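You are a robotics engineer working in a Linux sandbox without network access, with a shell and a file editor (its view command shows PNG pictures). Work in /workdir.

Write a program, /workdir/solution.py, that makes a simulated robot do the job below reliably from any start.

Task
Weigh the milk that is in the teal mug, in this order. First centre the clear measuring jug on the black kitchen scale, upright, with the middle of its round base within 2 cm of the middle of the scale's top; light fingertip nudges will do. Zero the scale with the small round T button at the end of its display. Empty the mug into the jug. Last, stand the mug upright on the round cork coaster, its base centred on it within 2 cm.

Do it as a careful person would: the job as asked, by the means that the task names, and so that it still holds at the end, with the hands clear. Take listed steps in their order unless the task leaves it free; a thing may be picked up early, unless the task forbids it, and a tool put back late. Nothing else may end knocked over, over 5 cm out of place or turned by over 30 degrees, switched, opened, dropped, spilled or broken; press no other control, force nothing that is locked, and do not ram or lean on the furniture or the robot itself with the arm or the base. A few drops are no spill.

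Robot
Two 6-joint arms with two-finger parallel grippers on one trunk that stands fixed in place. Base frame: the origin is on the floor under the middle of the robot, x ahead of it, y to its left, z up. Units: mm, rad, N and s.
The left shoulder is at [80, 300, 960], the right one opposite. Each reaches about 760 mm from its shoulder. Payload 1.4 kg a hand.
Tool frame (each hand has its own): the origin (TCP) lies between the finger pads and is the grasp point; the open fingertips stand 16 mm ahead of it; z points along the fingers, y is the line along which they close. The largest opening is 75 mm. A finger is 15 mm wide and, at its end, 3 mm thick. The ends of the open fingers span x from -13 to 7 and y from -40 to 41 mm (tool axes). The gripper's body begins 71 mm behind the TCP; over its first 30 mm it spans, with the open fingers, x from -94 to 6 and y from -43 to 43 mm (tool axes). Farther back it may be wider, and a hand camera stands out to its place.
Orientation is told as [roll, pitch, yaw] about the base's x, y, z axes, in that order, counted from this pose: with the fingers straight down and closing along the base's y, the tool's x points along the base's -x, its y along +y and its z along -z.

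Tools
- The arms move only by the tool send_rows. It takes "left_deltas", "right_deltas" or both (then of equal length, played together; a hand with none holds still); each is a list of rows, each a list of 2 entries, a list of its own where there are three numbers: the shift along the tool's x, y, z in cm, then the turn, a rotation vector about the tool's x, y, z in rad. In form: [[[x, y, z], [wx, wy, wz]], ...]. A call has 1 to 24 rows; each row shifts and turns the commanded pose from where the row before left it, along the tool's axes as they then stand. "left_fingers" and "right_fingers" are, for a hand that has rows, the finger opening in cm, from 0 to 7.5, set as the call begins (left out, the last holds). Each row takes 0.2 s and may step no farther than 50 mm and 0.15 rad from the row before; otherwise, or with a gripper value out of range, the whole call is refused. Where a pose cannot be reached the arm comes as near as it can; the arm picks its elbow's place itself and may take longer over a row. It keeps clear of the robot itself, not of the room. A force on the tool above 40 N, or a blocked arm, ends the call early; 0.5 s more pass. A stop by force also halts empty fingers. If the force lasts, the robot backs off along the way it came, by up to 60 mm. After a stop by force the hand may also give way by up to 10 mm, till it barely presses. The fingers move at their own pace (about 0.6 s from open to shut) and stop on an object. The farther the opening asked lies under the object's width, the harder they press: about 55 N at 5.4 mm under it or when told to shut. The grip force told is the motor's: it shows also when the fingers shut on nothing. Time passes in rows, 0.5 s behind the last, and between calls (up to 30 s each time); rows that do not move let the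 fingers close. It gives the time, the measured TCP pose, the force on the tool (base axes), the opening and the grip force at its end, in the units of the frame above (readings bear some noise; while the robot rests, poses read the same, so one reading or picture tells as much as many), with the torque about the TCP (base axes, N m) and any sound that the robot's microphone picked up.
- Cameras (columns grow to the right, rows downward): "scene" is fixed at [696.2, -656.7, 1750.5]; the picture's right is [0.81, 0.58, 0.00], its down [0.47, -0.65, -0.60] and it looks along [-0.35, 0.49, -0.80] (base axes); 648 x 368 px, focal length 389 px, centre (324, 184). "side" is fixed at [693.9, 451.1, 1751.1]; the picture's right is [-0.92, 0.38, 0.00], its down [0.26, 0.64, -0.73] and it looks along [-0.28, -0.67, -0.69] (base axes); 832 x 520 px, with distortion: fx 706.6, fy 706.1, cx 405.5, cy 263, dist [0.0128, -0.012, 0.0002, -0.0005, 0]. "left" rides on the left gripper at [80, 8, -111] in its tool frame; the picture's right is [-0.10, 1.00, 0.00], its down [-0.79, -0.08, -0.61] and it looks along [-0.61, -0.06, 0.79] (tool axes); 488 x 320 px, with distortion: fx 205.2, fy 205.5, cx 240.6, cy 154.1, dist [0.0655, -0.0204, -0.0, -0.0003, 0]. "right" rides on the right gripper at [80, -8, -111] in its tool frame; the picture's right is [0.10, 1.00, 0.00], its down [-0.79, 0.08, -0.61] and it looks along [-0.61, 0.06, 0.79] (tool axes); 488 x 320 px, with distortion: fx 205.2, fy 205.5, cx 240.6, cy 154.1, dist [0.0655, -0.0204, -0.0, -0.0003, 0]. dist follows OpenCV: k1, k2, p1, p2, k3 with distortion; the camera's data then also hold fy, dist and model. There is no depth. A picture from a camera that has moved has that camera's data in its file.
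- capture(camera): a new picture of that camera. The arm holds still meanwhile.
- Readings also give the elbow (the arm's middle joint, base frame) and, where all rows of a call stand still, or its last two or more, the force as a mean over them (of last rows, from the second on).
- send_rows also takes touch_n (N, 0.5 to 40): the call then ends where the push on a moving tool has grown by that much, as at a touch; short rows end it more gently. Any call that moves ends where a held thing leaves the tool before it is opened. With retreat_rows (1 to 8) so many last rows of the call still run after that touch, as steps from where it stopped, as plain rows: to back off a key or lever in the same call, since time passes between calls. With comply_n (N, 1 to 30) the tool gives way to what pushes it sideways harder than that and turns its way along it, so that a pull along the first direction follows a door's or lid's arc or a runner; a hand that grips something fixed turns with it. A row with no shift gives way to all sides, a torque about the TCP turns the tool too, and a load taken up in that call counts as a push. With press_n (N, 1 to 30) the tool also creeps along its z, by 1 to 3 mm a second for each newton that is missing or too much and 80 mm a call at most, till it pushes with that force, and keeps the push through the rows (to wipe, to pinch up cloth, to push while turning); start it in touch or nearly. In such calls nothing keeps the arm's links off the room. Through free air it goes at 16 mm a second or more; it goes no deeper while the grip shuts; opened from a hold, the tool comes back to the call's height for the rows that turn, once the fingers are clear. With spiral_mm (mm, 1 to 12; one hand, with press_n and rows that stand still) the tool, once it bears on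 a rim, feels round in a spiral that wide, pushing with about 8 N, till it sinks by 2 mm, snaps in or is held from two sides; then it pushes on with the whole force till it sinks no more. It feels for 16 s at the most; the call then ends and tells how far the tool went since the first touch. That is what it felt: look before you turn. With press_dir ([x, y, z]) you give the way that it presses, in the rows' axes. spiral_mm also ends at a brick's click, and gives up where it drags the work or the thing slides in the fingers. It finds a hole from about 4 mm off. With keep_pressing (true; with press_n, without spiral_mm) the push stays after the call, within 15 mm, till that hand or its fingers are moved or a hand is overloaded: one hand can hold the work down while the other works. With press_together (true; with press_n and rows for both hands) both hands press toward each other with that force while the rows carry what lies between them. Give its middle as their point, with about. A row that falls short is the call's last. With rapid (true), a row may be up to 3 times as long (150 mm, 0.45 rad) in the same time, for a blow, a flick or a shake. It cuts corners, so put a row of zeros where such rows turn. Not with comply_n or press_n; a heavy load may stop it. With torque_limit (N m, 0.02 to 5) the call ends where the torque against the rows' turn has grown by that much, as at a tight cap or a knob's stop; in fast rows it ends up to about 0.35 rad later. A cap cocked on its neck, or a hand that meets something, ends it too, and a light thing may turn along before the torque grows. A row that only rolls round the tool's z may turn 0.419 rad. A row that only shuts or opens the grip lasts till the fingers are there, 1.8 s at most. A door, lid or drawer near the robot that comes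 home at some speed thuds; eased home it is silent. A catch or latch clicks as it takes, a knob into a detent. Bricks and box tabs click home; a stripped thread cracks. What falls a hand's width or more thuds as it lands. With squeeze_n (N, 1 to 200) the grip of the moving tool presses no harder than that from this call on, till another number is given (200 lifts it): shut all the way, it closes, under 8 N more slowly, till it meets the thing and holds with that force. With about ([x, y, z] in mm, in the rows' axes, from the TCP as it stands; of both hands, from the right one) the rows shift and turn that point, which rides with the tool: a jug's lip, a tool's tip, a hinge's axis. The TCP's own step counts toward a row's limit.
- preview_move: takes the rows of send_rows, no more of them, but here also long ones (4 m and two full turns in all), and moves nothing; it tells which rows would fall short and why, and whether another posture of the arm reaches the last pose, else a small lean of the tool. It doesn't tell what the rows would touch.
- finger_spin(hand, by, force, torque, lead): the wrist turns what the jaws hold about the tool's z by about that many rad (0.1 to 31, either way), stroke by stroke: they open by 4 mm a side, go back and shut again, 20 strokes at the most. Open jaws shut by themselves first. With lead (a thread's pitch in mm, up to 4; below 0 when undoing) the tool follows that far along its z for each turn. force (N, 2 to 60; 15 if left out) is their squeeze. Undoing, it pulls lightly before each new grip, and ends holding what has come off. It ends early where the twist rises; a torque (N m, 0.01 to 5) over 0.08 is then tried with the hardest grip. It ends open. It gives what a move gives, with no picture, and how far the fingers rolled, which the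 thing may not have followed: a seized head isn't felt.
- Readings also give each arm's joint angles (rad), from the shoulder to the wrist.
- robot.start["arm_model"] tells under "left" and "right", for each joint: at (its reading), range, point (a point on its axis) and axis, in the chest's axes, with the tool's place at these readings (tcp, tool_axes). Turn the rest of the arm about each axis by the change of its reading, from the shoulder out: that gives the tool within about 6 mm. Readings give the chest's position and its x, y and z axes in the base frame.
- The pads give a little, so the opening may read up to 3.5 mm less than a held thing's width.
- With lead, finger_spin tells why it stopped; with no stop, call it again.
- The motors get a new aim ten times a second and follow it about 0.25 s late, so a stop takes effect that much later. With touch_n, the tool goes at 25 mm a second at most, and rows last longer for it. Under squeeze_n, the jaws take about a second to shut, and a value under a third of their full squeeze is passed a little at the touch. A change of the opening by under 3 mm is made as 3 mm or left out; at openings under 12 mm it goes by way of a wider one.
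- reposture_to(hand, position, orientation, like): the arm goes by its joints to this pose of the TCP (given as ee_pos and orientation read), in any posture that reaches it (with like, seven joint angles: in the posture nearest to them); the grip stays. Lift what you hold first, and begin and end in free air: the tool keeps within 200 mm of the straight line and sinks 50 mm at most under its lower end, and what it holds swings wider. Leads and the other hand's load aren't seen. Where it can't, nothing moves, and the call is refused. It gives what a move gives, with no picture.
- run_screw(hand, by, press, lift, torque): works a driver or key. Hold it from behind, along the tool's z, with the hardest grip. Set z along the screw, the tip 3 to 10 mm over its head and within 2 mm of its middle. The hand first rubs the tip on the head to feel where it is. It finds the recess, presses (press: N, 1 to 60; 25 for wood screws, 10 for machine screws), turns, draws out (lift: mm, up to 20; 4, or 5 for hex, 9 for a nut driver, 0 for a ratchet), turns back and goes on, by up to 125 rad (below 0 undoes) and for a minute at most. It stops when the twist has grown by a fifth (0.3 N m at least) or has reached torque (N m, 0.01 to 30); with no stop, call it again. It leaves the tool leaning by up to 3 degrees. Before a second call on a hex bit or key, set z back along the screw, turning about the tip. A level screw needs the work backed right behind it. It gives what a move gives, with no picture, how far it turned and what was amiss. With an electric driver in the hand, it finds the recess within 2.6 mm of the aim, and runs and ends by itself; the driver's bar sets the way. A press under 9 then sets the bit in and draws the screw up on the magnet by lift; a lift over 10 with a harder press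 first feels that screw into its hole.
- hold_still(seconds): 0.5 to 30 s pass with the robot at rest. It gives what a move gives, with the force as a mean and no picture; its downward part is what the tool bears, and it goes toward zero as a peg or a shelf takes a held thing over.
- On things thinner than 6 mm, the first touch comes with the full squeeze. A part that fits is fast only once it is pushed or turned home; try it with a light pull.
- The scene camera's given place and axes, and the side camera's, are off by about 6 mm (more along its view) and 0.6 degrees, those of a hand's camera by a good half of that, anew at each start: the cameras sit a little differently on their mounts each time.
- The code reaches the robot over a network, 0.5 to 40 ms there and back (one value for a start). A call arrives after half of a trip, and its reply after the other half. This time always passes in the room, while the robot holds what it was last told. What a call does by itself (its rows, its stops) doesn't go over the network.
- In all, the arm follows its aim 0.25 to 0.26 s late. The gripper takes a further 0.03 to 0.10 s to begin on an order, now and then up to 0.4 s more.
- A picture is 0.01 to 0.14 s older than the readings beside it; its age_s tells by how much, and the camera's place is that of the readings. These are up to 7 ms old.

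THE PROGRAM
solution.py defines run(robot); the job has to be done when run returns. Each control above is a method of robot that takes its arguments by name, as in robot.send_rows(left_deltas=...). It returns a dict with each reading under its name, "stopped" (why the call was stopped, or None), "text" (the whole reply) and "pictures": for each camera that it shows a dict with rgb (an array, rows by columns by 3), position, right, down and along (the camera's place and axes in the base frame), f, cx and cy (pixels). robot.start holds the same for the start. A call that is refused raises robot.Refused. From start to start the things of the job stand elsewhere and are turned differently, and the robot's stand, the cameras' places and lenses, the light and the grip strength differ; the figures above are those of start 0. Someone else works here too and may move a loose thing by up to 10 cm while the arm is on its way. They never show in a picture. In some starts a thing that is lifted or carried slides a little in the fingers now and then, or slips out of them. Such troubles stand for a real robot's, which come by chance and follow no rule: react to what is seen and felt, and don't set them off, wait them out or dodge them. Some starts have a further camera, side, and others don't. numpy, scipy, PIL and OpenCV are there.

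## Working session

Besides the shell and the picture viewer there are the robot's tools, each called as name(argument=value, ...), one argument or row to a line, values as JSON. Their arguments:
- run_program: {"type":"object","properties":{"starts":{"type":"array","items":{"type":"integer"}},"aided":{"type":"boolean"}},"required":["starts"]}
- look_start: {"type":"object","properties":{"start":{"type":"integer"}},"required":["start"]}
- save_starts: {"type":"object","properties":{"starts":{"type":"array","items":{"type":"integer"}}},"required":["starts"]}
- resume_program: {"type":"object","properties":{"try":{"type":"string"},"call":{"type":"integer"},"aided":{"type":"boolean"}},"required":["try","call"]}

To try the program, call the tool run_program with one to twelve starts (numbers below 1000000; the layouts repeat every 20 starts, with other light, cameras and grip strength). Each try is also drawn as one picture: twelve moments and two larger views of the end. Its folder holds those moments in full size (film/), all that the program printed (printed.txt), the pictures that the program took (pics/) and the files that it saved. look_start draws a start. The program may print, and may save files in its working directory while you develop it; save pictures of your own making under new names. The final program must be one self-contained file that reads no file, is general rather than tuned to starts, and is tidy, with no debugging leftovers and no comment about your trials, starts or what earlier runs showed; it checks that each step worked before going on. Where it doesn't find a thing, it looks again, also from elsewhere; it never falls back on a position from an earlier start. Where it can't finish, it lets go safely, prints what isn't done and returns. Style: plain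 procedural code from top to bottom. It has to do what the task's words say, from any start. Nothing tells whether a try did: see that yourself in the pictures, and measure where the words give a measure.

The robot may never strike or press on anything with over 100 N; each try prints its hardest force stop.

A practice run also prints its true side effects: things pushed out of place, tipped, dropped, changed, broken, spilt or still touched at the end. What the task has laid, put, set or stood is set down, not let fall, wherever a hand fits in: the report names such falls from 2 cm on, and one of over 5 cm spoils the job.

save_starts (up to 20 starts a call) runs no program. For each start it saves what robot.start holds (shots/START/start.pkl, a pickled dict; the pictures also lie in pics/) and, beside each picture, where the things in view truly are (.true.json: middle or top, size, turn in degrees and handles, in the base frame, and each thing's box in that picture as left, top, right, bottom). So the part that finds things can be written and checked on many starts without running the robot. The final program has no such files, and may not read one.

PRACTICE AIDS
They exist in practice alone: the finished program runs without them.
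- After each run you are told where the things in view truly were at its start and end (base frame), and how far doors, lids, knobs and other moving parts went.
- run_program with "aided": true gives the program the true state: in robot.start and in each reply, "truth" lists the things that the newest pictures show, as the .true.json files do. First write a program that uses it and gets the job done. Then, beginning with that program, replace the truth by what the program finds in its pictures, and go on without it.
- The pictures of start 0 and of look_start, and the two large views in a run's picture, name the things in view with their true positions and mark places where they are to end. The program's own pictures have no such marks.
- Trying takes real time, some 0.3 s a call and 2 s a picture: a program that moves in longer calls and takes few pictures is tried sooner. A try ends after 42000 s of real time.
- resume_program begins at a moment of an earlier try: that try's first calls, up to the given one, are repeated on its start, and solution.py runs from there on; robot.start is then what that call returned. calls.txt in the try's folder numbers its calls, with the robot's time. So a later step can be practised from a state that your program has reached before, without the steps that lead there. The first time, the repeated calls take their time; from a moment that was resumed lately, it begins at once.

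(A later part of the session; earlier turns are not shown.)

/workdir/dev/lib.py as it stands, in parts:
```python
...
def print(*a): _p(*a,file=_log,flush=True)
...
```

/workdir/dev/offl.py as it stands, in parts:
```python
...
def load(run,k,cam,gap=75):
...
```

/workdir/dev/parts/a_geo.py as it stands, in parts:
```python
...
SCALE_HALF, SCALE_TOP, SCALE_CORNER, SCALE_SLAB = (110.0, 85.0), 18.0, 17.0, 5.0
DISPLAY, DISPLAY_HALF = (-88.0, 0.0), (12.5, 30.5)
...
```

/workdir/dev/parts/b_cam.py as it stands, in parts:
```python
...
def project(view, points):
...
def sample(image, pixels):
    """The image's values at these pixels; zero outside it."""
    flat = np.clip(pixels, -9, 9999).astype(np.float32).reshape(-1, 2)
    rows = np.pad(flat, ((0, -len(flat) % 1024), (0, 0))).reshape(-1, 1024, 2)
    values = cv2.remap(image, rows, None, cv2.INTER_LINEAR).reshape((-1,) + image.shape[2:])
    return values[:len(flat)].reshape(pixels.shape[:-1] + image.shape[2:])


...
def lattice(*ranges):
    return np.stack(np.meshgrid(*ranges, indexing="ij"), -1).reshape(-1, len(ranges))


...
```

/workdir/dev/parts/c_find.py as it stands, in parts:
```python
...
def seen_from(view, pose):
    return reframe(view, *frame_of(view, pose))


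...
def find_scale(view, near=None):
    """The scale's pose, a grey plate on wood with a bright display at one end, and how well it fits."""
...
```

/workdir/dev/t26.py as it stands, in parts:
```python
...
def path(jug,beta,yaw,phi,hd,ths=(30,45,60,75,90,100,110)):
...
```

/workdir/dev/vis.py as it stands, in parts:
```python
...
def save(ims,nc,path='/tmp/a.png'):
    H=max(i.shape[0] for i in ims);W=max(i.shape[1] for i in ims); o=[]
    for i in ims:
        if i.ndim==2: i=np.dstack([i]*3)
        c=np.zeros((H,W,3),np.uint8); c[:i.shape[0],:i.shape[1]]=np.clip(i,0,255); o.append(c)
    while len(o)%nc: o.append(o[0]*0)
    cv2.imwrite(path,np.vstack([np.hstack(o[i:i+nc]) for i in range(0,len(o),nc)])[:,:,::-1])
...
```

```bash
cd /workdir/dev && cmp ../solution.py final_v2.py && echo same && cat > chk.py <<'EOF'
import numpy as np
R={110:((652,16,82),(650,0),(511,-317,175),(523,-317)),111:((500,-34,98),(500,-50),(486,-288,-176),(511,-286)),
112:((497,-38,99),(500,-50),(456,-538,146),(464,-541)),113:((494,-33,100),(500,-50),(502,-419,165),(516,-420)),
114:((498,-37,106),(500,-50),(472,-450,162),(499,-453)),115:((501,-136,96),(500,-150),(380,-461,154),(396,-468)),
116:((501,15,96),(500,0),(525,-430,166),(538,-434)),117:((492,-35,110),(500,-50),(570,-495,158),(580,-496)),
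118:((549,-35,100),(550,-50),(465,-450,160),(477,-454)),119:((495,-35,104),(500,-50),(535,-426,165),(550,-430))}
L=lambda a:np.array([np.cos(np.radians(a)),np.sin(np.radians(a))])
for s,(j,sc,m,c) in R.items():
    print(s,'jug %.1f'%np.linalg.norm(j[:2]-15*L(j[2])-sc),'mug %.1f'%np.linalg.norm(m[:2]-19.5*L(m[2])-c),'jug turned',j[2]-90)
EOF
python chk.py; cd ../runs; for r in 037_*; do echo $r $(cat $r/printed.txt | wc -l) $(ls $r/pics | grep -c png); done; ls 037_start110/film; head -30 037_start110/calls.txt | cut -c1-160; cat ../dev/offl.py
```

```text
same
110 jug 1.1 mug 7.6 jug turned -8
111 jug 2.4 mug 5.6 jug turned 8
112 jug 2.9 mug 11.4 jug turned 9
113 jug 4.1 mug 6.3 jug turned 10
114 jug 2.6 mug 9.0 jug turned 16
115 jug 2.7 mug 2.2 jug turned 6
116 jug 2.6 mug 6.0 jug turned 6
117 jug 3.0 mug 10.2 jug turned 20
118 jug 1.6 mug 6.9 jug turned 10
119 jug 1.4 mug 4.0 jug turned 14
037_start110 0 66
037_start111 2 89
037_start112 0 65
037_start113 0 65
037_start114 0 67
037_start115 0 65
037_start116 0 77
037_start117 0 65
037_start118 0 65
037_start119 0 65
00_0s.png
01_11s.png
02_26s.png
03_39s.png
04_56s.png
05_76s.png
06_94s.png
07_114s.png
08_135s.png
09_148s.png
10_176s.png
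11_192s.png
1 2.1 s send_rows
2 4.3 s send_rows
3 4.3 s capture
4 6.7 s capture
5 8.9 s capture
6 9.2 s capture
7 9.7 s capture
8 10.8 s capture
9 13.8 s send_rows
10 13.8 s capture
11 16.0 s capture
12 16.3 s capture
13 18.9 s send_rows
14 18.9 s capture
15 20.9 s capture
16 25.7 s send_rows
17 26.4 s send_rows
18 27.6 s send_rows
19 28.3 s send_rows
20 28.3 s capture
21 31.8 s send_rows
22 32.5 s send_rows
23 35.2 s send_rows
24 35.2 s capture
25 39.3 s send_rows
26 40.0 s send_rows
27 40.0 s capture
28 43.5 s send_rows
29 44.6 s send_rows
30 45.5 s send_rows
"""offline look at a final-build try's pictures"""
import json,sys,glob,importlib.util
import numpy as np
from PIL import Image
np.set_printoptions(precision=1,suppress=True,linewidth=200)
exec(open('/workdir/dev/final_v1.py').read())
def cam_axes(hand):
    s=HANDS[hand]
    j=json.load(open('/workdir/start0/pics/000_%s.json'%hand))
    rd={'left':([306.7,300.0,1032.5],[0.007,-0.005,-0.01]),'right':([237.0,-463.3,1034.5],[-0.01,0.0,-0.005])}[hand]
    R=Rotation.from_euler('xyz',rd[1]).as_matrix()@FINGERS_DOWN
    return (np.array(j['position'])-rd[0])@R, np.array([j['right'],j['down'],j['along']])@R
def load(run,k,cam,gap=75):
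    f='/workdir/runs/%s/pics/%s_%s'%(run,k,cam)
    p=json.load(open(f+'.json')); p['rgb']=np.array(Image.open(f+'.png').convert('RGB'))
    view=make_view(p)
    if cam not in HANDS: return dict(view,pivot=view['position'],slack=(1,0.02)),None
    o,A=cam_axes(cam); axes=view['axes'].T@A; axes=rotation(rotation_vector(axes)); place=view['position']-axes@o
    own=reframe(view,place,axes); shift=mount_error(own,gap)[0] if gap>70 else np.zeros(3)
    free=gripper_mask(dict(own,position=own['position']+shift),gap)
    return dict(view,position=view['position']+axes@shift,free=free,pivot=place,slack=(7,3.5)),(place,axes)
if __name__=='__main__':
    run=sys.argv[1]; near=np.array(eval(sys.argv[2]),float)
    for k in sys.argv[3:]:
        v,t=load(run,k,'left'); pose,sc=find_scale(v,near); own=seen_from(v,pose)
        spot,votes=find_jug(own,(0,0),130)
        print(k,'tcp',t[0],'scale',pose,round(sc,2),'jug',spot[:2],round(votes,2),'handle',np.argmax(jug_handle_votes(own,spot)),'digits',digits_shown(own),flush=True)
```

View /workdir/runs/037_start111/film.png

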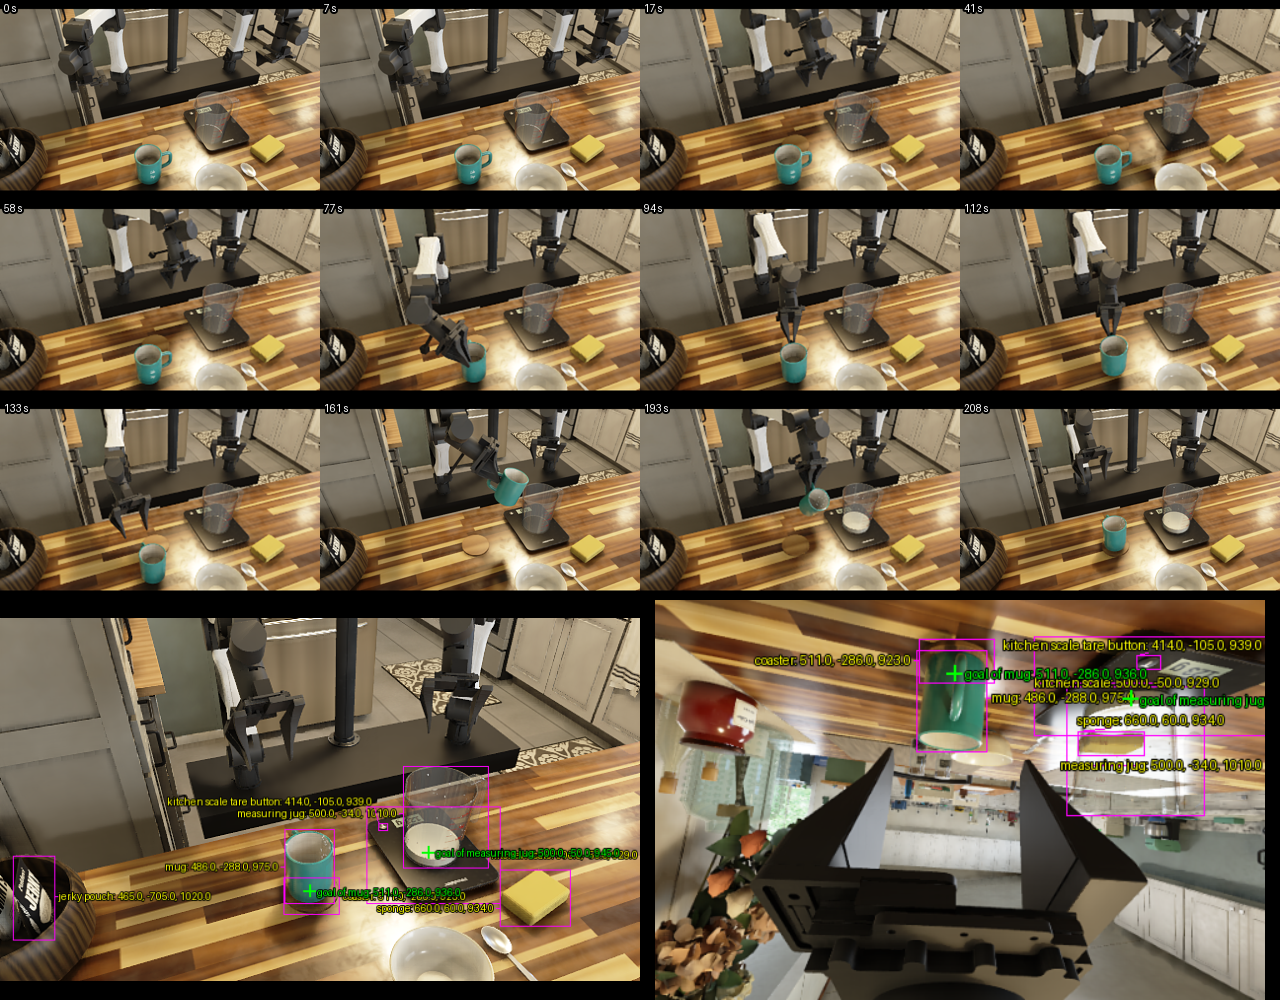

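```bash
cd /workdir/dev && cat > t74.py <<'EOF'
import sys
src=open('offl.py').read().split("if __name__")[0].replace('final_v1','final_v2'); exec(src)
import os
S={110:(650,0),111:(500,-50),112:(500,-50),113:(500,-50),114:(500,-50),115:(500,-150),116:(500,0),117:(500,-50),118:(550,-50),119:(500,-50)}
rows=[];ends=[]
for s,near in S.items():
    run='037_start%d'%s
    ks=sorted(os.path.basename(f)[:-9] for f in glob.glob('/workdir/runs/%s/pics/*_left.png'%run))
    ks=[k for k in ks if int(k)>0]; row=[]
    for k in ks:
        v,t=load(run,k,'left'); pose,sc=find_scale(v,np.array(near,float)); own=seen_from(v,pose)
        g=lattice(DISPLAY[0]+np.linspace(14,-14,42),np.linspace(33,-33,99),[SCALE_TOP])
        im=sample(np.array(Image.open('/workdir/runs/%s/pics/%s_left.png'%(run,k)).convert('RGB'),np.float32),project(own,g)).reshape(42,99,3)
        row.append(np.pad(im,((2,2),(2,2),(0,0))))
    row=row[:5]+row[5:][-9:]
    row+= [0*row[0]]*(14-len(row)); lab=np.zeros((46,46,3),np.float32); cv2.putText(lab,str(s),(2,30),0,.6,(255,255,0),1)
    rows.append(np.hstack([lab]+row))
    e=Image.open(sorted(glob.glob('/workdir/runs/%s/film/*.png'%run))[-1]).convert('RGB'); ends.append(e)
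Image.fromarray(np.vstack(rows).clip(0,255).astype(np.uint8)).save('/tmp/disp.png')
print(ends[0].size)
W=Image.new('RGB',(3*520,4*260))
for i,e in enumerate(ends):
    w,h=e.size; W.paste(e.crop((int(w*.2),int(h*.3),w,h)).resize((520,260)),(i%3*520,i//3*260))
W.save('/tmp/ends.png')
EOF
python t74.py
```

```text
(640, 400)
```

View /tmp/disp.png

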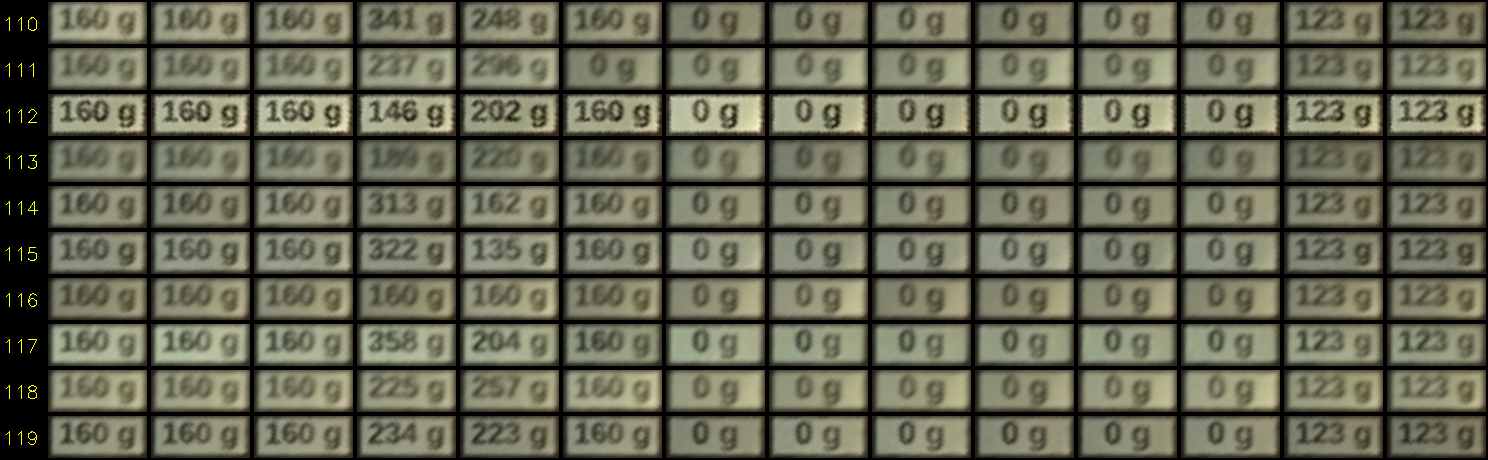

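View /tmp/ends.png

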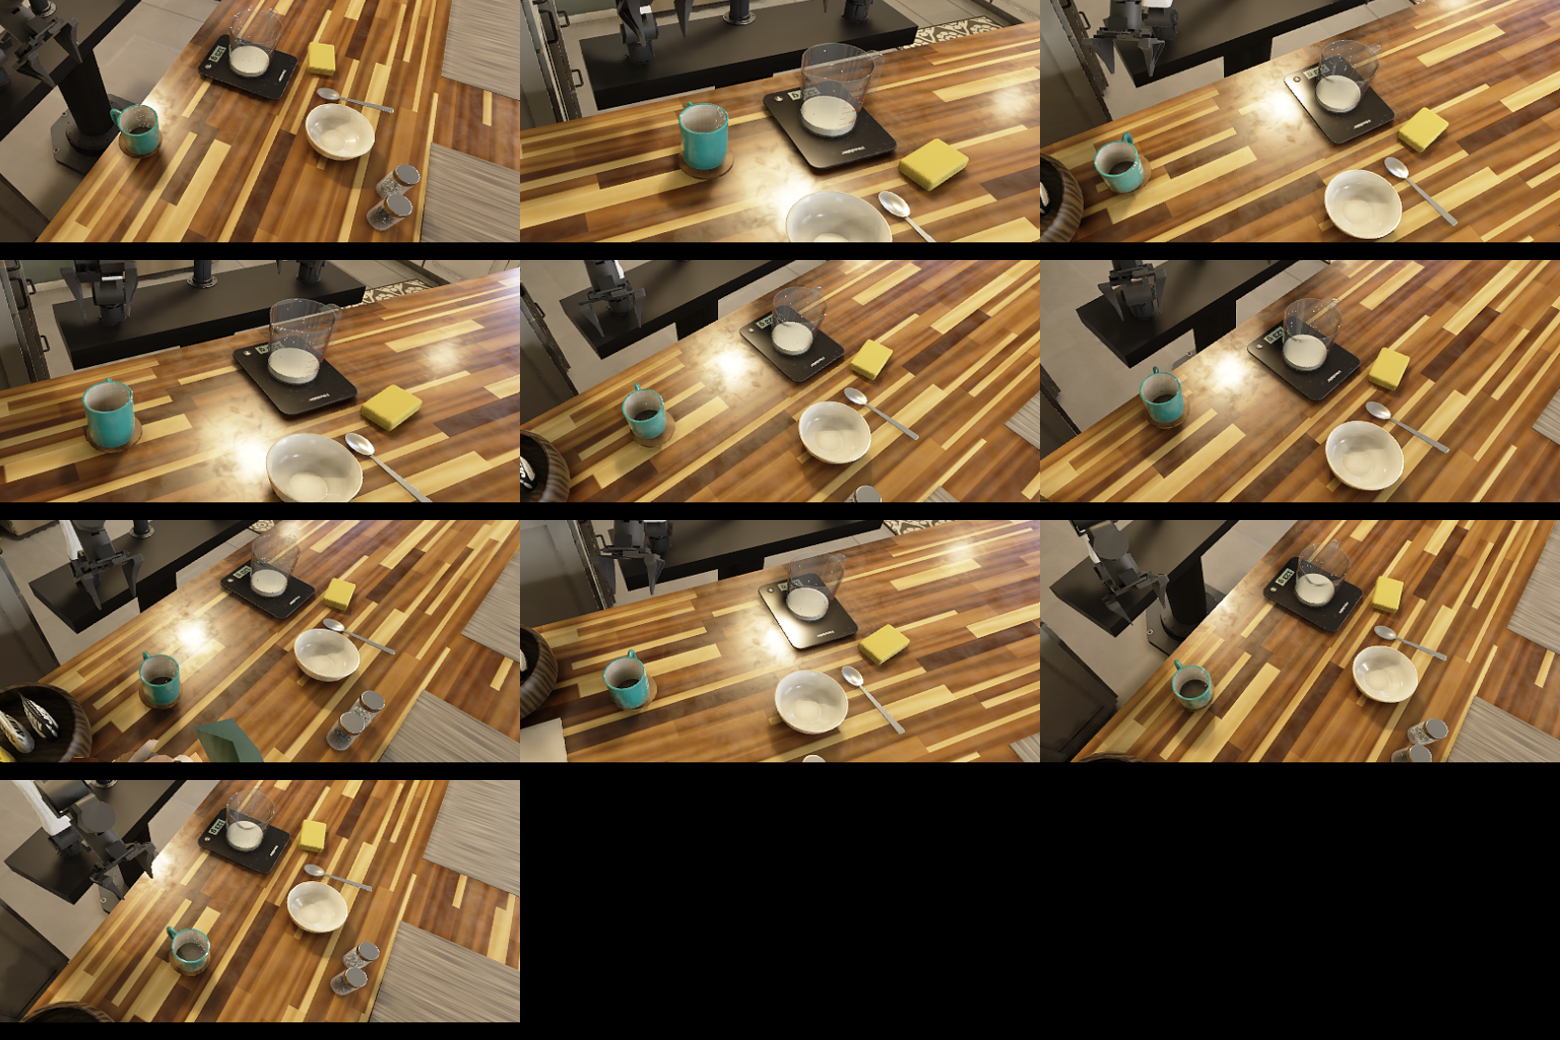

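run_program(
  starts=[120,121,122,123,124,125,126,127,128,129],
)

```text
start 120: the program ran to its end; ended at 158 s after 132 calls; force stops 0; side effects: none; picture: runs/038_start120/film.png
truly, at the start (base frame, mm): measuring jug middle [538.0, -80.0, 1010.0], turned 90.0 degrees; kitchen scale middle [500.0, -50.0, 929.0], turned -90.0 degrees; kitchen scale tare button middle [414.0, -105.0, 939.0], slid to -0.0 (shut 0.0, open 2.0); mug middle [671.0, -333.0, 968.0], turned 90.0 degrees; coaster middle [455.0, -448.0, 923.0], turned -10.0 degrees; jerky pouch middle [465.0, -705.0, 1020.0], turned -180.0 degrees; mints pouch middle [450.0, -750.0, 1017.0], turned -180.0 degrees; wooden catch-all bowl middle [465.0, -750.0, 970.0], turned 90.0 degrees; baking cabinet drawer middle [582.0, 385.0, 774.0], slid to 0.0 (shut 0.0, open 385.0); trail mix pouch middle [485.0, -795.0, 1035.0], turned -180.0 degrees; linen cabinet top drawer middle [582.0, -460.0, 774.0], slid to 0.0 (shut 0.0, open 385.0); sponge middle [660.0, 60.0, 934.0]
truly, at the end (base frame, mm): measuring jug middle [502.0, -35.0, 1010.0], turned 99.0 degrees; kitchen scale middle [500.0, -50.0, 929.0], turned -90.0 degrees; kitchen scale tare button middle [414.0, -105.0, 939.0], slid to -0.0 (shut 0.0, open 2.0); mug middle [439.0, -442.0, 975.0], turned 161.0 degrees; coaster middle [455.0, -448.0, 923.0], turned -10.0 degrees; sponge middle [660.0, 60.0, 934.0]; jerky pouch middle [465.0, -705.0, 1020.0], turned -180.0 degrees; mints pouch middle [450.0, -750.0, 1017.0], turned -180.0 degrees; wooden catch-all bowl middle [465.0, -750.0, 970.0], turned 90.0 degrees; linen cabinet top drawer middle [582.0, -460.0, 774.0], slid to 0.0 (shut 0.0, open 385.0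)
truly, parts that move: kitchen scale tare button slides from 0 (shut) to 2 (open) mm: -0 at the start, -0 to 0.7 on the way, -0 at the end; baking cabinet drawer slides from 0 (shut) to 385 (open) mm: 0 at the start, 0 to 0 on the way, 0 at the end; linen cabinet top drawer slides from 0 (shut) to 385 (open) mm: 0 at the start, 0 to 0 on the way, 0 at the end

start 121: the program ran to its end; ended at 168 s after 142 calls; force stops 0; side effects: none; picture: runs/038_start121/film.png
truly, at the start (base frame, mm): measuring jug middle [538.0, -80.0, 1010.0], turned 90.0 degrees; kitchen scale middle [500.0, -50.0, 929.0], turned -90.0 degrees; kitchen scale tare button middle [414.0, -105.0, 939.0], slid to -0.0 (shut 0.0, open 2.0); mug middle [516.0, -273.0, 968.0], turned 90.0 degrees; coaster middle [478.0, -481.0, 923.0], turned 88.0 degrees; jerky pouch middle [465.0, -705.0, 1020.0], turned -180.0 degrees; mints pouch middle [450.0, -750.0, 1017.0], turned -180.0 degrees; wooden catch-all bowl middle [465.0, -750.0, 970.0], turned 90.0 degrees; baking cabinet drawer middle [582.0, 385.0, 774.0], slid to 0.0 (shut 0.0, open 385.0); trail mix pouch middle [485.0, -795.0, 1035.0], turned -180.0 degrees; linen cabinet top drawer middle [582.0, -460.0, 774.0], slid to 0.0 (shut 0.0, open 385.0); sponge middle [660.0, 60.0, 934.0]
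truly, at the end (base frame, mm): measuring jug middle [496.0, -31.0, 1010.0], turned 102.0 degrees; kitchen scale middle [500.0, -50.0, 929.0], turned -90.0 degrees; kitchen scale tare button middle [414.0, -105.0, 939.0], slid to -0.0 (shut 0.0, open 2.0); mug middle [472.0, -476.0, 975.0], turned 153.0 degrees; coaster middle [478.0, -481.0, 923.0], turned 88.0 degrees; jerky pouch middle [465.0, -705.0, 1020.0], turned -180.0 degrees; sponge middle [660.0, 60.0, 934.0]; mints pouch middle [450.0, -750.0, 1017.0], turned -180.0 degrees; wooden catch-all bowl middle [465.0, -750.0, 970.0], turned 90.0 degrees; linen cabinet top drawer middle [582.0, -460.0, 774.0], slid to 0.0 (shut 0.0, open 385.0); trail mix pouch middle [485.0, -795.0, 1035.0], turned -180.0 degrees
truly, parts that move: kitchen scale tare button slides from 0 (shut) to 2 (open) mm: -0 at the start, -0 to 0.7 on the way, -0 at the end; baking cabinet drawer slides from 0 (shut) to 385 (open) mm: 0 at the start, 0 to 0 on the way, 0 at the end; linen cabinet top drawer slides from 0 (shut) to 385 (open) mm: 0 at the start, 0 to 0 on the way, 0 at the end

start 122: the program ran to its end; ended at 225 s after 201 calls; force stops 0; side effects: none; picture: runs/038_start122/film.png
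truly, at the start (base frame, mm): measuring jug middle [538.0, -80.0, 1010.0], turned 90.0 degrees; kitchen scale middle [500.0, -50.0, 929.0], turned -90.0 degrees; kitchen scale tare button middle [414.0, -105.0, 939.0], slid to -0.0 (shut 0.0, open 2.0); mug middle [573.0, -248.0, 968.0], turned 90.0 degrees; coaster middle [478.0, -478.0, 923.0], turned -180.0 degrees; jerky pouch middle [465.0, -705.0, 1020.0], turned -180.0 degrees; mints pouch middle [450.0, -750.0, 1017.0], turned -180.0 degrees; wooden catch-all bowl middle [465.0, -750.0, 970.0], turned 90.0 degrees; baking cabinet drawer middle [582.0, 385.0, 774.0], slid to 0.0 (shut 0.0, open 385.0); trail mix pouch middle [485.0, -795.0, 1035.0], turned -180.0 degrees; linen cabinet top drawer middle [582.0, -460.0, 774.0], slid to 0.0 (shut 0.0, open 385.0); sponge middle [660.0, 60.0, 934.0]
truly, at the end (base frame, mm): measuring jug middle [495.0, -37.0, 1010.0], turned 104.0 degrees; kitchen scale middle [500.0, -50.0, 929.0], turned -90.0 degrees; kitchen scale tare button middle [414.0, -105.0, 939.0], slid to -0.0 (shut 0.0, open 2.0); mug middle [455.0, -465.0, 975.0], turned 156.0 degrees; coaster middle [478.0, -478.0, 923.0], turned -180.0 degrees; jerky pouch middle [465.0, -705.0, 1020.0], turned -180.0 degrees; sponge middle [660.0, 60.0, 934.0]; mints pouch middle [450.0, -750.0, 1017.0], turned -180.0 degrees; wooden catch-all bowl middle [465.0, -750.0, 970.0], turned 90.0 degrees; linen cabinet top drawer middle [582.0, -460.0, 774.0], slid to 0.0 (shut 0.0, open 385.0); trail mix pouch middle [485.0, -795.0, 1035.0], turned -180.0 degrees
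truly, parts that move: kitchen scale tare button slides from 0 (shut) to 2 (open) mm: -0 at the start, -0 to -0 on the way, -0 at the end; baking cabinet drawer slides from 0 (shut) to 385 (open) mm: 0 at the start, 0 to 0 on the way, 0 at the end; linen cabinet top drawer slides from 0 (shut) to 385 (open) mm: 0 at the start, 0 to 0 on the way, 0 at the end
Trying again: the right arm was stopped: stopped in row 24 (right hand): the arm was blocked; the commanded pose is now the measured one.

start 123: the program ran to its end; ended at 178 s after 140 calls; force stops 0; side effects: none; picture: runs/038_start123/film.png
truly, at the start (base frame, mm): measuring jug middle [588.0, -130.0, 1010.0], turned 90.0 degrees; kitchen scale middle [550.0, -100.0, 929.0], turned -90.0 degrees; kitchen scale tare button middle [464.0, -155.0, 939.0], slid to -0.0 (shut 0.0, open 2.0); mug middle [533.0, -301.0, 968.0], turned 90.0 degrees; coaster middle [434.0, -539.0, 923.0], turned -17.0 degrees; baking cabinet drawer middle [632.0, 335.0, 774.0], slid to 0.0 (shut 0.0, open 385.0); linen cabinet top drawer middle [632.0, -510.0, 774.0], slid to 0.0 (shut 0.0, open 385.0)
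truly, at the end (base frame, mm): measuring jug middle [548.0, -85.0, 1010.0], turned 99.0 degrees; kitchen scale middle [550.0, -100.0, 929.0], turned -90.0 degrees; kitchen scale tare button middle [464.0, -155.0, 939.0], slid to -0.0 (shut 0.0, open 2.0); mug middle [418.0, -537.0, 975.0], turned 153.0 degrees; coaster middle [434.0, -539.0, 923.0], turned -17.0 degrees; sponge middle [710.0, 10.0, 934.0]; jerky pouch middle [515.0, -755.0, 1020.0], turned -180.0 degrees; mints pouch middle [500.0, -800.0, 1017.0], turned -180.0 degrees; wooden catch-all bowl middle [515.0, -800.0, 970.0], turned 90.0 degrees
truly, parts that move: kitchen scale tare button slides from 0 (shut) to 2 (open) mm: -0 at the start, -0 to 1.3 on the way, -0 at the end; baking cabinet drawer slides from 0 (shut) to 385 (open) mm: 0 at the start, 0 to 0 on the way, 0 at the end; linen cabinet top drawer slides from 0 (shut) to 385 (open) mm: 0 at the start, 0 to 0 on the way, 0 at the end

start 124: the program ran to its end; ended at 175 s after 146 calls; force stops 0; side effects: none; picture: runs/038_start124/film.png
truly, at the start (base frame, mm): measuring jug middle [538.0, -80.0, 1010.0], turned 90.0 degrees; kitchen scale middle [500.0, -50.0, 929.0], turned -90.0 degrees; kitchen scale tare button middle [414.0, -105.0, 939.0], slid to -0.0 (shut 0.0, open 2.0); mug middle [635.0, -369.0, 968.0], turned 90.0 degrees; coaster middle [473.0, -458.0, 923.0], turned -106.0 degrees; jerky pouch middle [465.0, -705.0, 1020.0], turned -180.0 degrees; mints pouch middle [450.0, -750.0, 1017.0], turned -180.0 degrees; wooden catch-all bowl middle [465.0, -750.0, 970.0], turned 90.0 degrees; baking cabinet drawer middle [582.0, 385.0, 774.0], slid to 0.0 (shut 0.0, open 385.0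); trail mix pouch middle [485.0, -795.0, 1035.0], turned -180.0 degrees; linen cabinet top drawer middle [582.0, -460.0, 774.0], slid to 0.0 (shut 0.0, open 385.0); sponge middle [660.0, 60.0, 934.0]
truly, at the end (base frame, mm): measuring jug middle [497.0, -34.0, 1010.0], turned 96.0 degrees; kitchen scale middle [500.0, -50.0, 929.0], turned -90.0 degrees; kitchen scale tare button middle [414.0, -105.0, 939.0], slid to -0.0 (shut 0.0, open 2.0); mug middle [451.0, -453.0, 974.0], turned 161.0 degrees; coaster middle [473.0, -458.0, 923.0], turned -106.0 degrees; sponge middle [660.0, 60.0, 934.0]; jerky pouch middle [465.0, -705.0, 1020.0], turned -180.0 degrees; mints pouch middle [450.0, -750.0, 1017.0], turned -180.0 degrees; wooden catch-all bowl middle [465.0, -750.0, 970.0], turned 90.0 degrees; trail mix pouch middle [485.0, -795.0, 1035.0], turned -180.0 degrees; spoon middle [771.0, -40.0, 923.0], turned 98.0 degrees
truly, parts that move: kitchen scale tare button slides from 0 (shut) to 2 (open) mm: -0 at the start, -0 to 0.6 on the way, -0 at the end; baking cabinet drawer slides from 0 (shut) to 385 (open) mm: 0 at the start, 0 to 0 on the way, 0 at the end; linen cabinet top drawer slides from 0 (shut) to 385 (open) mm: 0 at the start, 0 to 0 on the way, 0 at the end

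start 125: the program ran to its end; ended at 160 s after 135 calls; force stops 0; side effects: none; picture: runs/038_start125/film.png
truly, at the start (base frame, mm): measuring jug middle [538.0, -180.0, 1010.0], turned 90.0 degrees; kitchen scale middle [500.0, -150.0, 929.0], turned -90.0 degrees; kitchen scale tare button middle [414.0, -205.0, 939.0], slid to -0.0 (shut 0.0, open 2.0); mug middle [535.0, -419.0, 968.0], turned 90.0 degrees; coaster middle [379.0, -484.0, 923.0], turned -42.0 degrees; jerky pouch middle [465.0, -805.0, 1020.0], turned -180.0 degrees; mints pouch middle [450.0, -850.0, 1017.0], turned -180.0 degrees; linen cabinet top drawer middle [582.0, -560.0, 774.0], slid to 0.0 (shut 0.0, open 385.0)
truly, at the end (base frame, mm): measuring jug middle [497.0, -132.0, 1010.0], turned 96.0 degrees; kitchen scale middle [500.0, -150.0, 929.0], turned -90.0 degrees; kitchen scale tare button middle [414.0, -205.0, 939.0], slid to -0.0 (shut 0.0, open 2.0); mug middle [362.0, -474.0, 974.0], turned 155.0 degrees; coaster middle [379.0, -484.0, 923.0], turned -42.0 degrees; sponge middle [660.0, -40.0, 934.0]
truly, parts that move: kitchen scale tare button slides from 0 (shut) to 2 (open) mm: -0 at the start, -0 to 1.5 on the way, -0 at the end; linen cabinet top drawer slides from 0 (shut) to 385 (open) mm: 0 at the start, 0 to 0 on the way, 0 at the end

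start 126: the program ran to its end; ended at 170 s after 135 calls; force stops 0; side effects: none; picture: runs/038_start126/film.png
truly, at the start (base frame, mm): measuring jug middle [688.0, -30.0, 1010.0], turned 90.0 degrees; kitchen scale middle [650.0, 0.0, 929.0], turned -90.0 degrees; kitchen scale tare button middle [564.0, -55.0, 939.0], slid to -0.0 (shut 0.0, open 2.0); mug middle [630.0, -314.0, 968.0], turned 90.0 degrees; coaster middle [509.0, -360.0, 923.0], turned 5.0 degrees; baking cabinet drawer middle [732.0, 435.0, 774.0], slid to 0.0 (shut 0.0, open 385.0)
truly, at the end (base frame, mm): measuring jug middle [657.0, 17.0, 1010.0], turned 76.0 degrees; kitchen scale middle [650.0, 0.0, 929.0], turned -90.0 degrees; kitchen scale tare button middle [564.0, -55.0, 939.0], slid to -0.0 (shut 0.0, open 2.0); mug middle [492.0, -358.0, 975.0], turned 173.0 degrees; coaster middle [509.0, -360.0, 923.0], turned 5.0 degrees; sponge middle [810.0, 110.0, 934.0]; jerky pouch middle [615.0, -655.0, 1020.0], turned -180.0 degrees
truly, parts that move: kitchen scale tare button slides from 0 (shut) to 2 (open) mm: -0 at the start, -0 to 0.5 on the way, -0 at the end; baking cabinet drawer slides from 0 (shut) to 385 (open) mm: 0 at the start, 0 to 0 on the way, 0 at the end; linen cabinet top drawer slides from 0 (shut) to 385 (open) mm: 0 at the start, 0 to 0 on the way, 0 at the end

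start 127: the program ran to its end; ended at 171 s after 137 calls; force stops 0; side effects: none; picture: runs/038_start127/film.png
truly, at the start (base frame, mm): measuring jug middle [638.0, -80.0, 1010.0], turned 90.0 degrees; kitchen scale middle [600.0, -50.0, 929.0], turned -90.0 degrees; kitchen scale tare button middle [514.0, -105.0, 939.0], slid to -0.0 (shut 0.0, open 2.0); mug middle [554.0, -281.0, 968.0], turned 90.0 degrees; coaster middle [688.0, -449.0, 923.0], turned -150.0 degrees; baking cabinet drawer middle [682.0, 385.0, 774.0], slid to 0.0 (shut 0.0, open 385.0); linen cabinet top drawer middle [682.0, -460.0, 774.0], slid to 0.0 (shut 0.0, open 385.0)
truly, at the end (base frame, mm): measuring jug middle [600.0, -34.0, 1010.0], turned 103.0 degrees; kitchen scale middle [600.0, -50.0, 929.0], turned -90.0 degrees; kitchen scale tare button middle [514.0, -105.0, 939.0], slid to -0.0 (shut 0.0, open 2.0); mug middle [662.0, -449.0, 975.0], turned 169.0 degrees; coaster middle [688.0, -449.0, 923.0], turned -150.0 degrees; jerky pouch middle [565.0, -705.0, 1020.0], turned -180.0 degrees; mints pouch middle [550.0, -750.0, 1017.0], turned -180.0 degrees; sponge middle [760.0, 60.0, 934.0]; linen cabinet top drawer middle [682.0, -460.0, 774.0], slid to 0.0 (shut 0.0, open 385.0); wooden catch-all bowl middle [565.0, -750.0, 970.0], turned 90.0 degrees; trail mix pouch middle [585.0, -795.0, 1035.0], turned -180.0 degrees; bowl middle [850.0, -180.0, 951.0], turned 90.0 degrees; candle lid middle [860.0, -695.0, 1028.0], turned -170.0 degrees
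truly, parts that move: kitchen scale tare button slides from 0 (shut) to 2 (open) mm: -0 at the start, -0 to 1.1 on the way, -0 at the end; baking cabinet drawer slides from 0 (shut) to 385 (open) mm: 0 at the start, 0 to 0 on the way, 0 at the end; linen cabinet top drawer slides from 0 (shut) to 385 (open) mm: 0 at the start, 0 to 0 on the way, 0 at the end

start 128: the program ran to its end; ended at 163 s after 137 calls; force stops 0; side effects: none; picture: runs/038_start128/film.png
truly, at the start (base frame, mm): measuring jug middle [538.0, -30.0, 1010.0], turned 90.0 degrees; kitchen scale middle [500.0, 0.0, 929.0], turned -90.0 degrees; kitchen scale tare button middle [414.0, -55.0, 939.0], slid to -0.0 (shut 0.0, open 2.0); mug middle [598.0, -197.0, 968.0], turned 90.0 degrees; coaster middle [483.0, -403.0, 923.0], turned 96.0 degrees; jerky pouch middle [465.0, -655.0, 1020.0], turned -180.0 degrees; mints pouch middle [450.0, -700.0, 1017.0], turned -180.0 degrees; wooden catch-all bowl middle [465.0, -700.0, 970.0], turned 90.0 degrees; trail mix pouch middle [485.0, -745.0, 1035.0], turned -180.0 degrees; baking cabinet drawer middle [582.0, 435.0, 774.0], slid to 0.0 (shut 0.0, open 385.0); sponge middle [660.0, 110.0, 934.0]; linen cabinet top drawer middle [582.0, -410.0, 774.0], slid to 0.0 (shut 0.0, open 385.0)
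truly, at the end (base frame, mm): measuring jug middle [497.0, 17.0, 1010.0], turned 97.0 degrees; kitchen scale middle [500.0, 0.0, 929.0], turned -90.0 degrees; kitchen scale tare button middle [414.0, -55.0, 939.0], slid to -0.0 (shut 0.0, open 2.0); mug middle [469.0, -399.0, 974.0], turned 169.0 degrees; coaster middle [483.0, -403.0, 923.0], turned 96.0 degrees; jerky pouch middle [465.0, -655.0, 1020.0], turned -180.0 degrees; sponge middle [660.0, 110.0, 934.0]; mints pouch middle [450.0, -700.0, 1017.0], turned -180.0 degrees; wooden catch-all bowl middle [465.0, -700.0, 970.0], turned 90.0 degrees; linen cabinet top drawer middle [582.0, -410.0, 774.0], slid to 0.0 (shut 0.0, open 385.0); trail mix pouch middle [485.0, -745.0, 1035.0], turned -180.0 degrees
truly, parts that move: kitchen scale tare button slides from 0 (shut) to 2 (open) mm: -0 at the start, -0 to 1.6 on the way, -0 at the end; baking cabinet drawer slides from 0 (shut) to 385 (open) mm: 0 at the start, 0 to 0 on the way, 0 at the end; linen cabinet top drawer slides from 0 (shut) to 385 (open) mm: 0 at the start, 0 to 0 on the way, 0 at the end

start 129: the program ran to its end; ended at 199 s after 163 calls; force stops 0; side effects: none; picture: runs/038_start129/film.png
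truly, at the start (base frame, mm): measuring jug middle [538.0, -80.0, 1010.0], turned 90.0 degrees; kitchen scale middle [500.0, -50.0, 929.0], turned -90.0 degrees; kitchen scale tare button middle [414.0, -105.0, 939.0], slid to -0.0 (shut 0.0, open 2.0); mug middle [554.0, -266.0, 968.0], turned 90.0 degrees; coaster middle [511.0, -451.0, 923.0], turned -76.0 degrees; jerky pouch middle [465.0, -705.0, 1020.0], turned -180.0 degrees; mints pouch middle [450.0, -750.0, 1017.0], turned -180.0 degrees; wooden catch-all bowl middle [465.0, -750.0, 970.0], turned 90.0 degrees; baking cabinet drawer middle [582.0, 385.0, 774.0], slid to 0.0 (shut 0.0, open 385.0); trail mix pouch middle [485.0, -795.0, 1035.0], turned -180.0 degrees; linen cabinet top drawer middle [582.0, -460.0, 774.0], slid to 0.0 (shut 0.0, open 385.0); sponge middle [660.0, 60.0, 934.0]
truly, at the end (base frame, mm): measuring jug middle [497.0, -35.0, 1010.0], turned 98.0 degrees; kitchen scale middle [500.0, -50.0, 929.0], turned -90.0 degrees; kitchen scale tare button middle [414.0, -105.0, 939.0], slid to -0.0 (shut 0.0, open 2.0); mug middle [496.0, -451.0, 975.0], turned 159.0 degrees; coaster middle [511.0, -451.0, 923.0], turned -76.0 degrees; jerky pouch middle [465.0, -705.0, 1020.0], turned -180.0 degrees; sponge middle [660.0, 60.0, 934.0]; mints pouch middle [450.0, -750.0, 1017.0], turned -180.0 degrees; wooden catch-all bowl middle [465.0, -750.0, 970.0], turned 90.0 degrees; linen cabinet top drawer middle [582.0, -460.0, 774.0], slid to 0.0 (shut 0.0, open 385.0); trail mix pouch middle [485.0, -795.0, 1035.0], turned -180.0 degrees; spoon middle [771.0, -40.0, 923.0], turned 98.0 degrees
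truly, parts that move: kitchen scale tare button slides from 0 (shut) to 2 (open) mm: -0 at the start, -0 to 1.4 on the way, -0 at the end; baking cabinet drawer slides from 0 (shut) to 385 (open) mm: 0 at the start, 0 to 0 on the way, 0 at the end; linen cabinet top drawer slides from 0 (shut) to 385 (open) mm: 0 at the start, 0 to 0 on the way, 0 at the end
```

```bash
cd /workdir/dev && cmp ../solution.py final_v2.py && echo same && cat > chk2.py <<'EOF'
import numpy as np
R={120:((502,-35,99),(500,-50),(439,-442,161),(455,-448)),121:((496,-31,102),(500,-50),(472,-476,153),(478,-481)),
122:((495,-37,104),(500,-50),(455,-465,156),(478,-478)),123:((548,-85,99),(550,-100),(418,-537,153),(434,-539)),
124:((497,-34,96),(500,-50),(451,-453,161),(473,-458)),125:((497,-132,96),(500,-150),(362,-474,155),(379,-484)),
126:((657,17,76),(650,0),(492,-358,173),(509,-360)),127:((600,-34,103),(600,-50),(662,-449,169),(688,-449)),
128:((497,17,97),(500,0),(469,-399,169),(483,-403)),129:((497,-35,98),(500,-50),(496,-451,159),(511,-451))}
L=lambda a:np.array([np.cos(np.radians(a)),np.sin(np.radians(a))])
for s,(j,sc,m,c) in R.items():
    print(s,'jug %.1f'%np.linalg.norm(j[:2]-15*L(j[2])-sc),'mug %.1f'%np.linalg.norm(m[:2]-19.5*L(m[2])-c))
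EOF
python chk2.py
sed -e 's/^S=.*/S={120:(500,-50),121:(500,-50),122:(500,-50),123:(550,-100),124:(500,-50),125:(500,-150),126:(650,0),127:(600,-50),128:(500,0),129:(500,-50)}/' -e 's/037_start/038_start/' -e 's/row=row\[:5\]+row\[5:\]\[-9:\]/row=row[:1]+row[1:][-13:]/' t74.py > t75.py && python t75.py
cd ../runs; for r in 038_*; do echo $r $(wc -l < $r/printed.txt); done; sed -n '95,140p' 038_start122/calls.txt | tr '\n' ';' | sed 's/send_rows/mv/g; s/capture/pic/g'; echo; ls 038_start122/pics | grep png | tr '\n' ' ' | sed 's/.png//g'
```

```text
same
120 jug 4.4 mug 2.5
121 jug 4.4 mug 12.0
122 jug 2.1 mug 7.3
123 jug 0.4 mug 7.0
124 jug 1.8 mug 3.8
125 jug 3.4 mug 1.9
126 jug 4.2 mug 2.4
127 jug 3.6 mug 7.8
128 jug 2.4 mug 5.1
129 jug 0.9 mug 7.7
(640, 400)
038_start120 0
038_start121 0
038_start122 1
038_start123 0
038_start124 0
038_start125 0
038_start126 0
038_start127 0
038_start128 0
038_start129 0
95 110.8 s pic;96 111.1 s pic;97 113.2 s mv;98 113.2 s pic;99 114.2 s mv;100 114.2 s pic;101 115.2 s mv;102 115.2 s pic;103 115.3 s pic;104 115.3 s pic;105 117.5 s pic;106 119.4 s pic;107 119.8 s pic;108 121.8 s mv;109 127.6 s mv;110 128.6 s mv;111 128.6 s pic;112 133.6 s mv;113 134.3 s mv;114 135.1 s mv;115 136.0 s mv;116 136.8 s mv;117 139.7 s mv;118 141.9 s mv;119 143.6 s mv;120 143.7 s pic;121 147.2 s mv;122 147.2 s pic;123 147.6 s pic;124 147.7 s pic;125 148.7 s mv;126 148.7 s pic;127 149.1 s pic;128 149.2 s pic;129 150.5 s mv;130 151.2 s mv;131 152.3 s mv;132 153.1 s mv;133 154.4 s mv;134 155.4 s mv;135 155.4 s pic;136 156.4 s mv;137 156.4 s pic;138 157.4 s mv;139 157.4 s pic;140 158.4 s mv;
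000_left 000_right 000_scene 000_side 001_side 002_scene 003_side 004_scene 005_side 006_scene 008_left 009_side 010_scene 012_right 013_left 018_left 023_left 027_left 034_left 035_right 037_left 044_left 045_left 048_right 051_right 066_right 067_side 068_scene 070_right 071_side 072_scene 079_right 081_right 083_right 085_right 087_right 088_left 091_right 093_right 095_right 097_right 099_right 101_right 104_right 107_right 108_left 109_side 111_scene 113_right 115_right 117_right 118_right 119_left 120_left 122_side 123_scene 128_right 139_left 141_right 142_side 143_scene 145_right 146_side 147_scene 154_right 156_right 159_right 161_right 162_left 164_right 166_right 168_right 171_right 173_right 175_right 177_right 180_right 181_left 182_side 183_scene 185_right 187_right 189_right 190_right 191_left 192_left 193_side 194_scene 201_left 202_right 204_right 206_right 209_right 212_right 221_right 222_side 223_scene 225_left 
```

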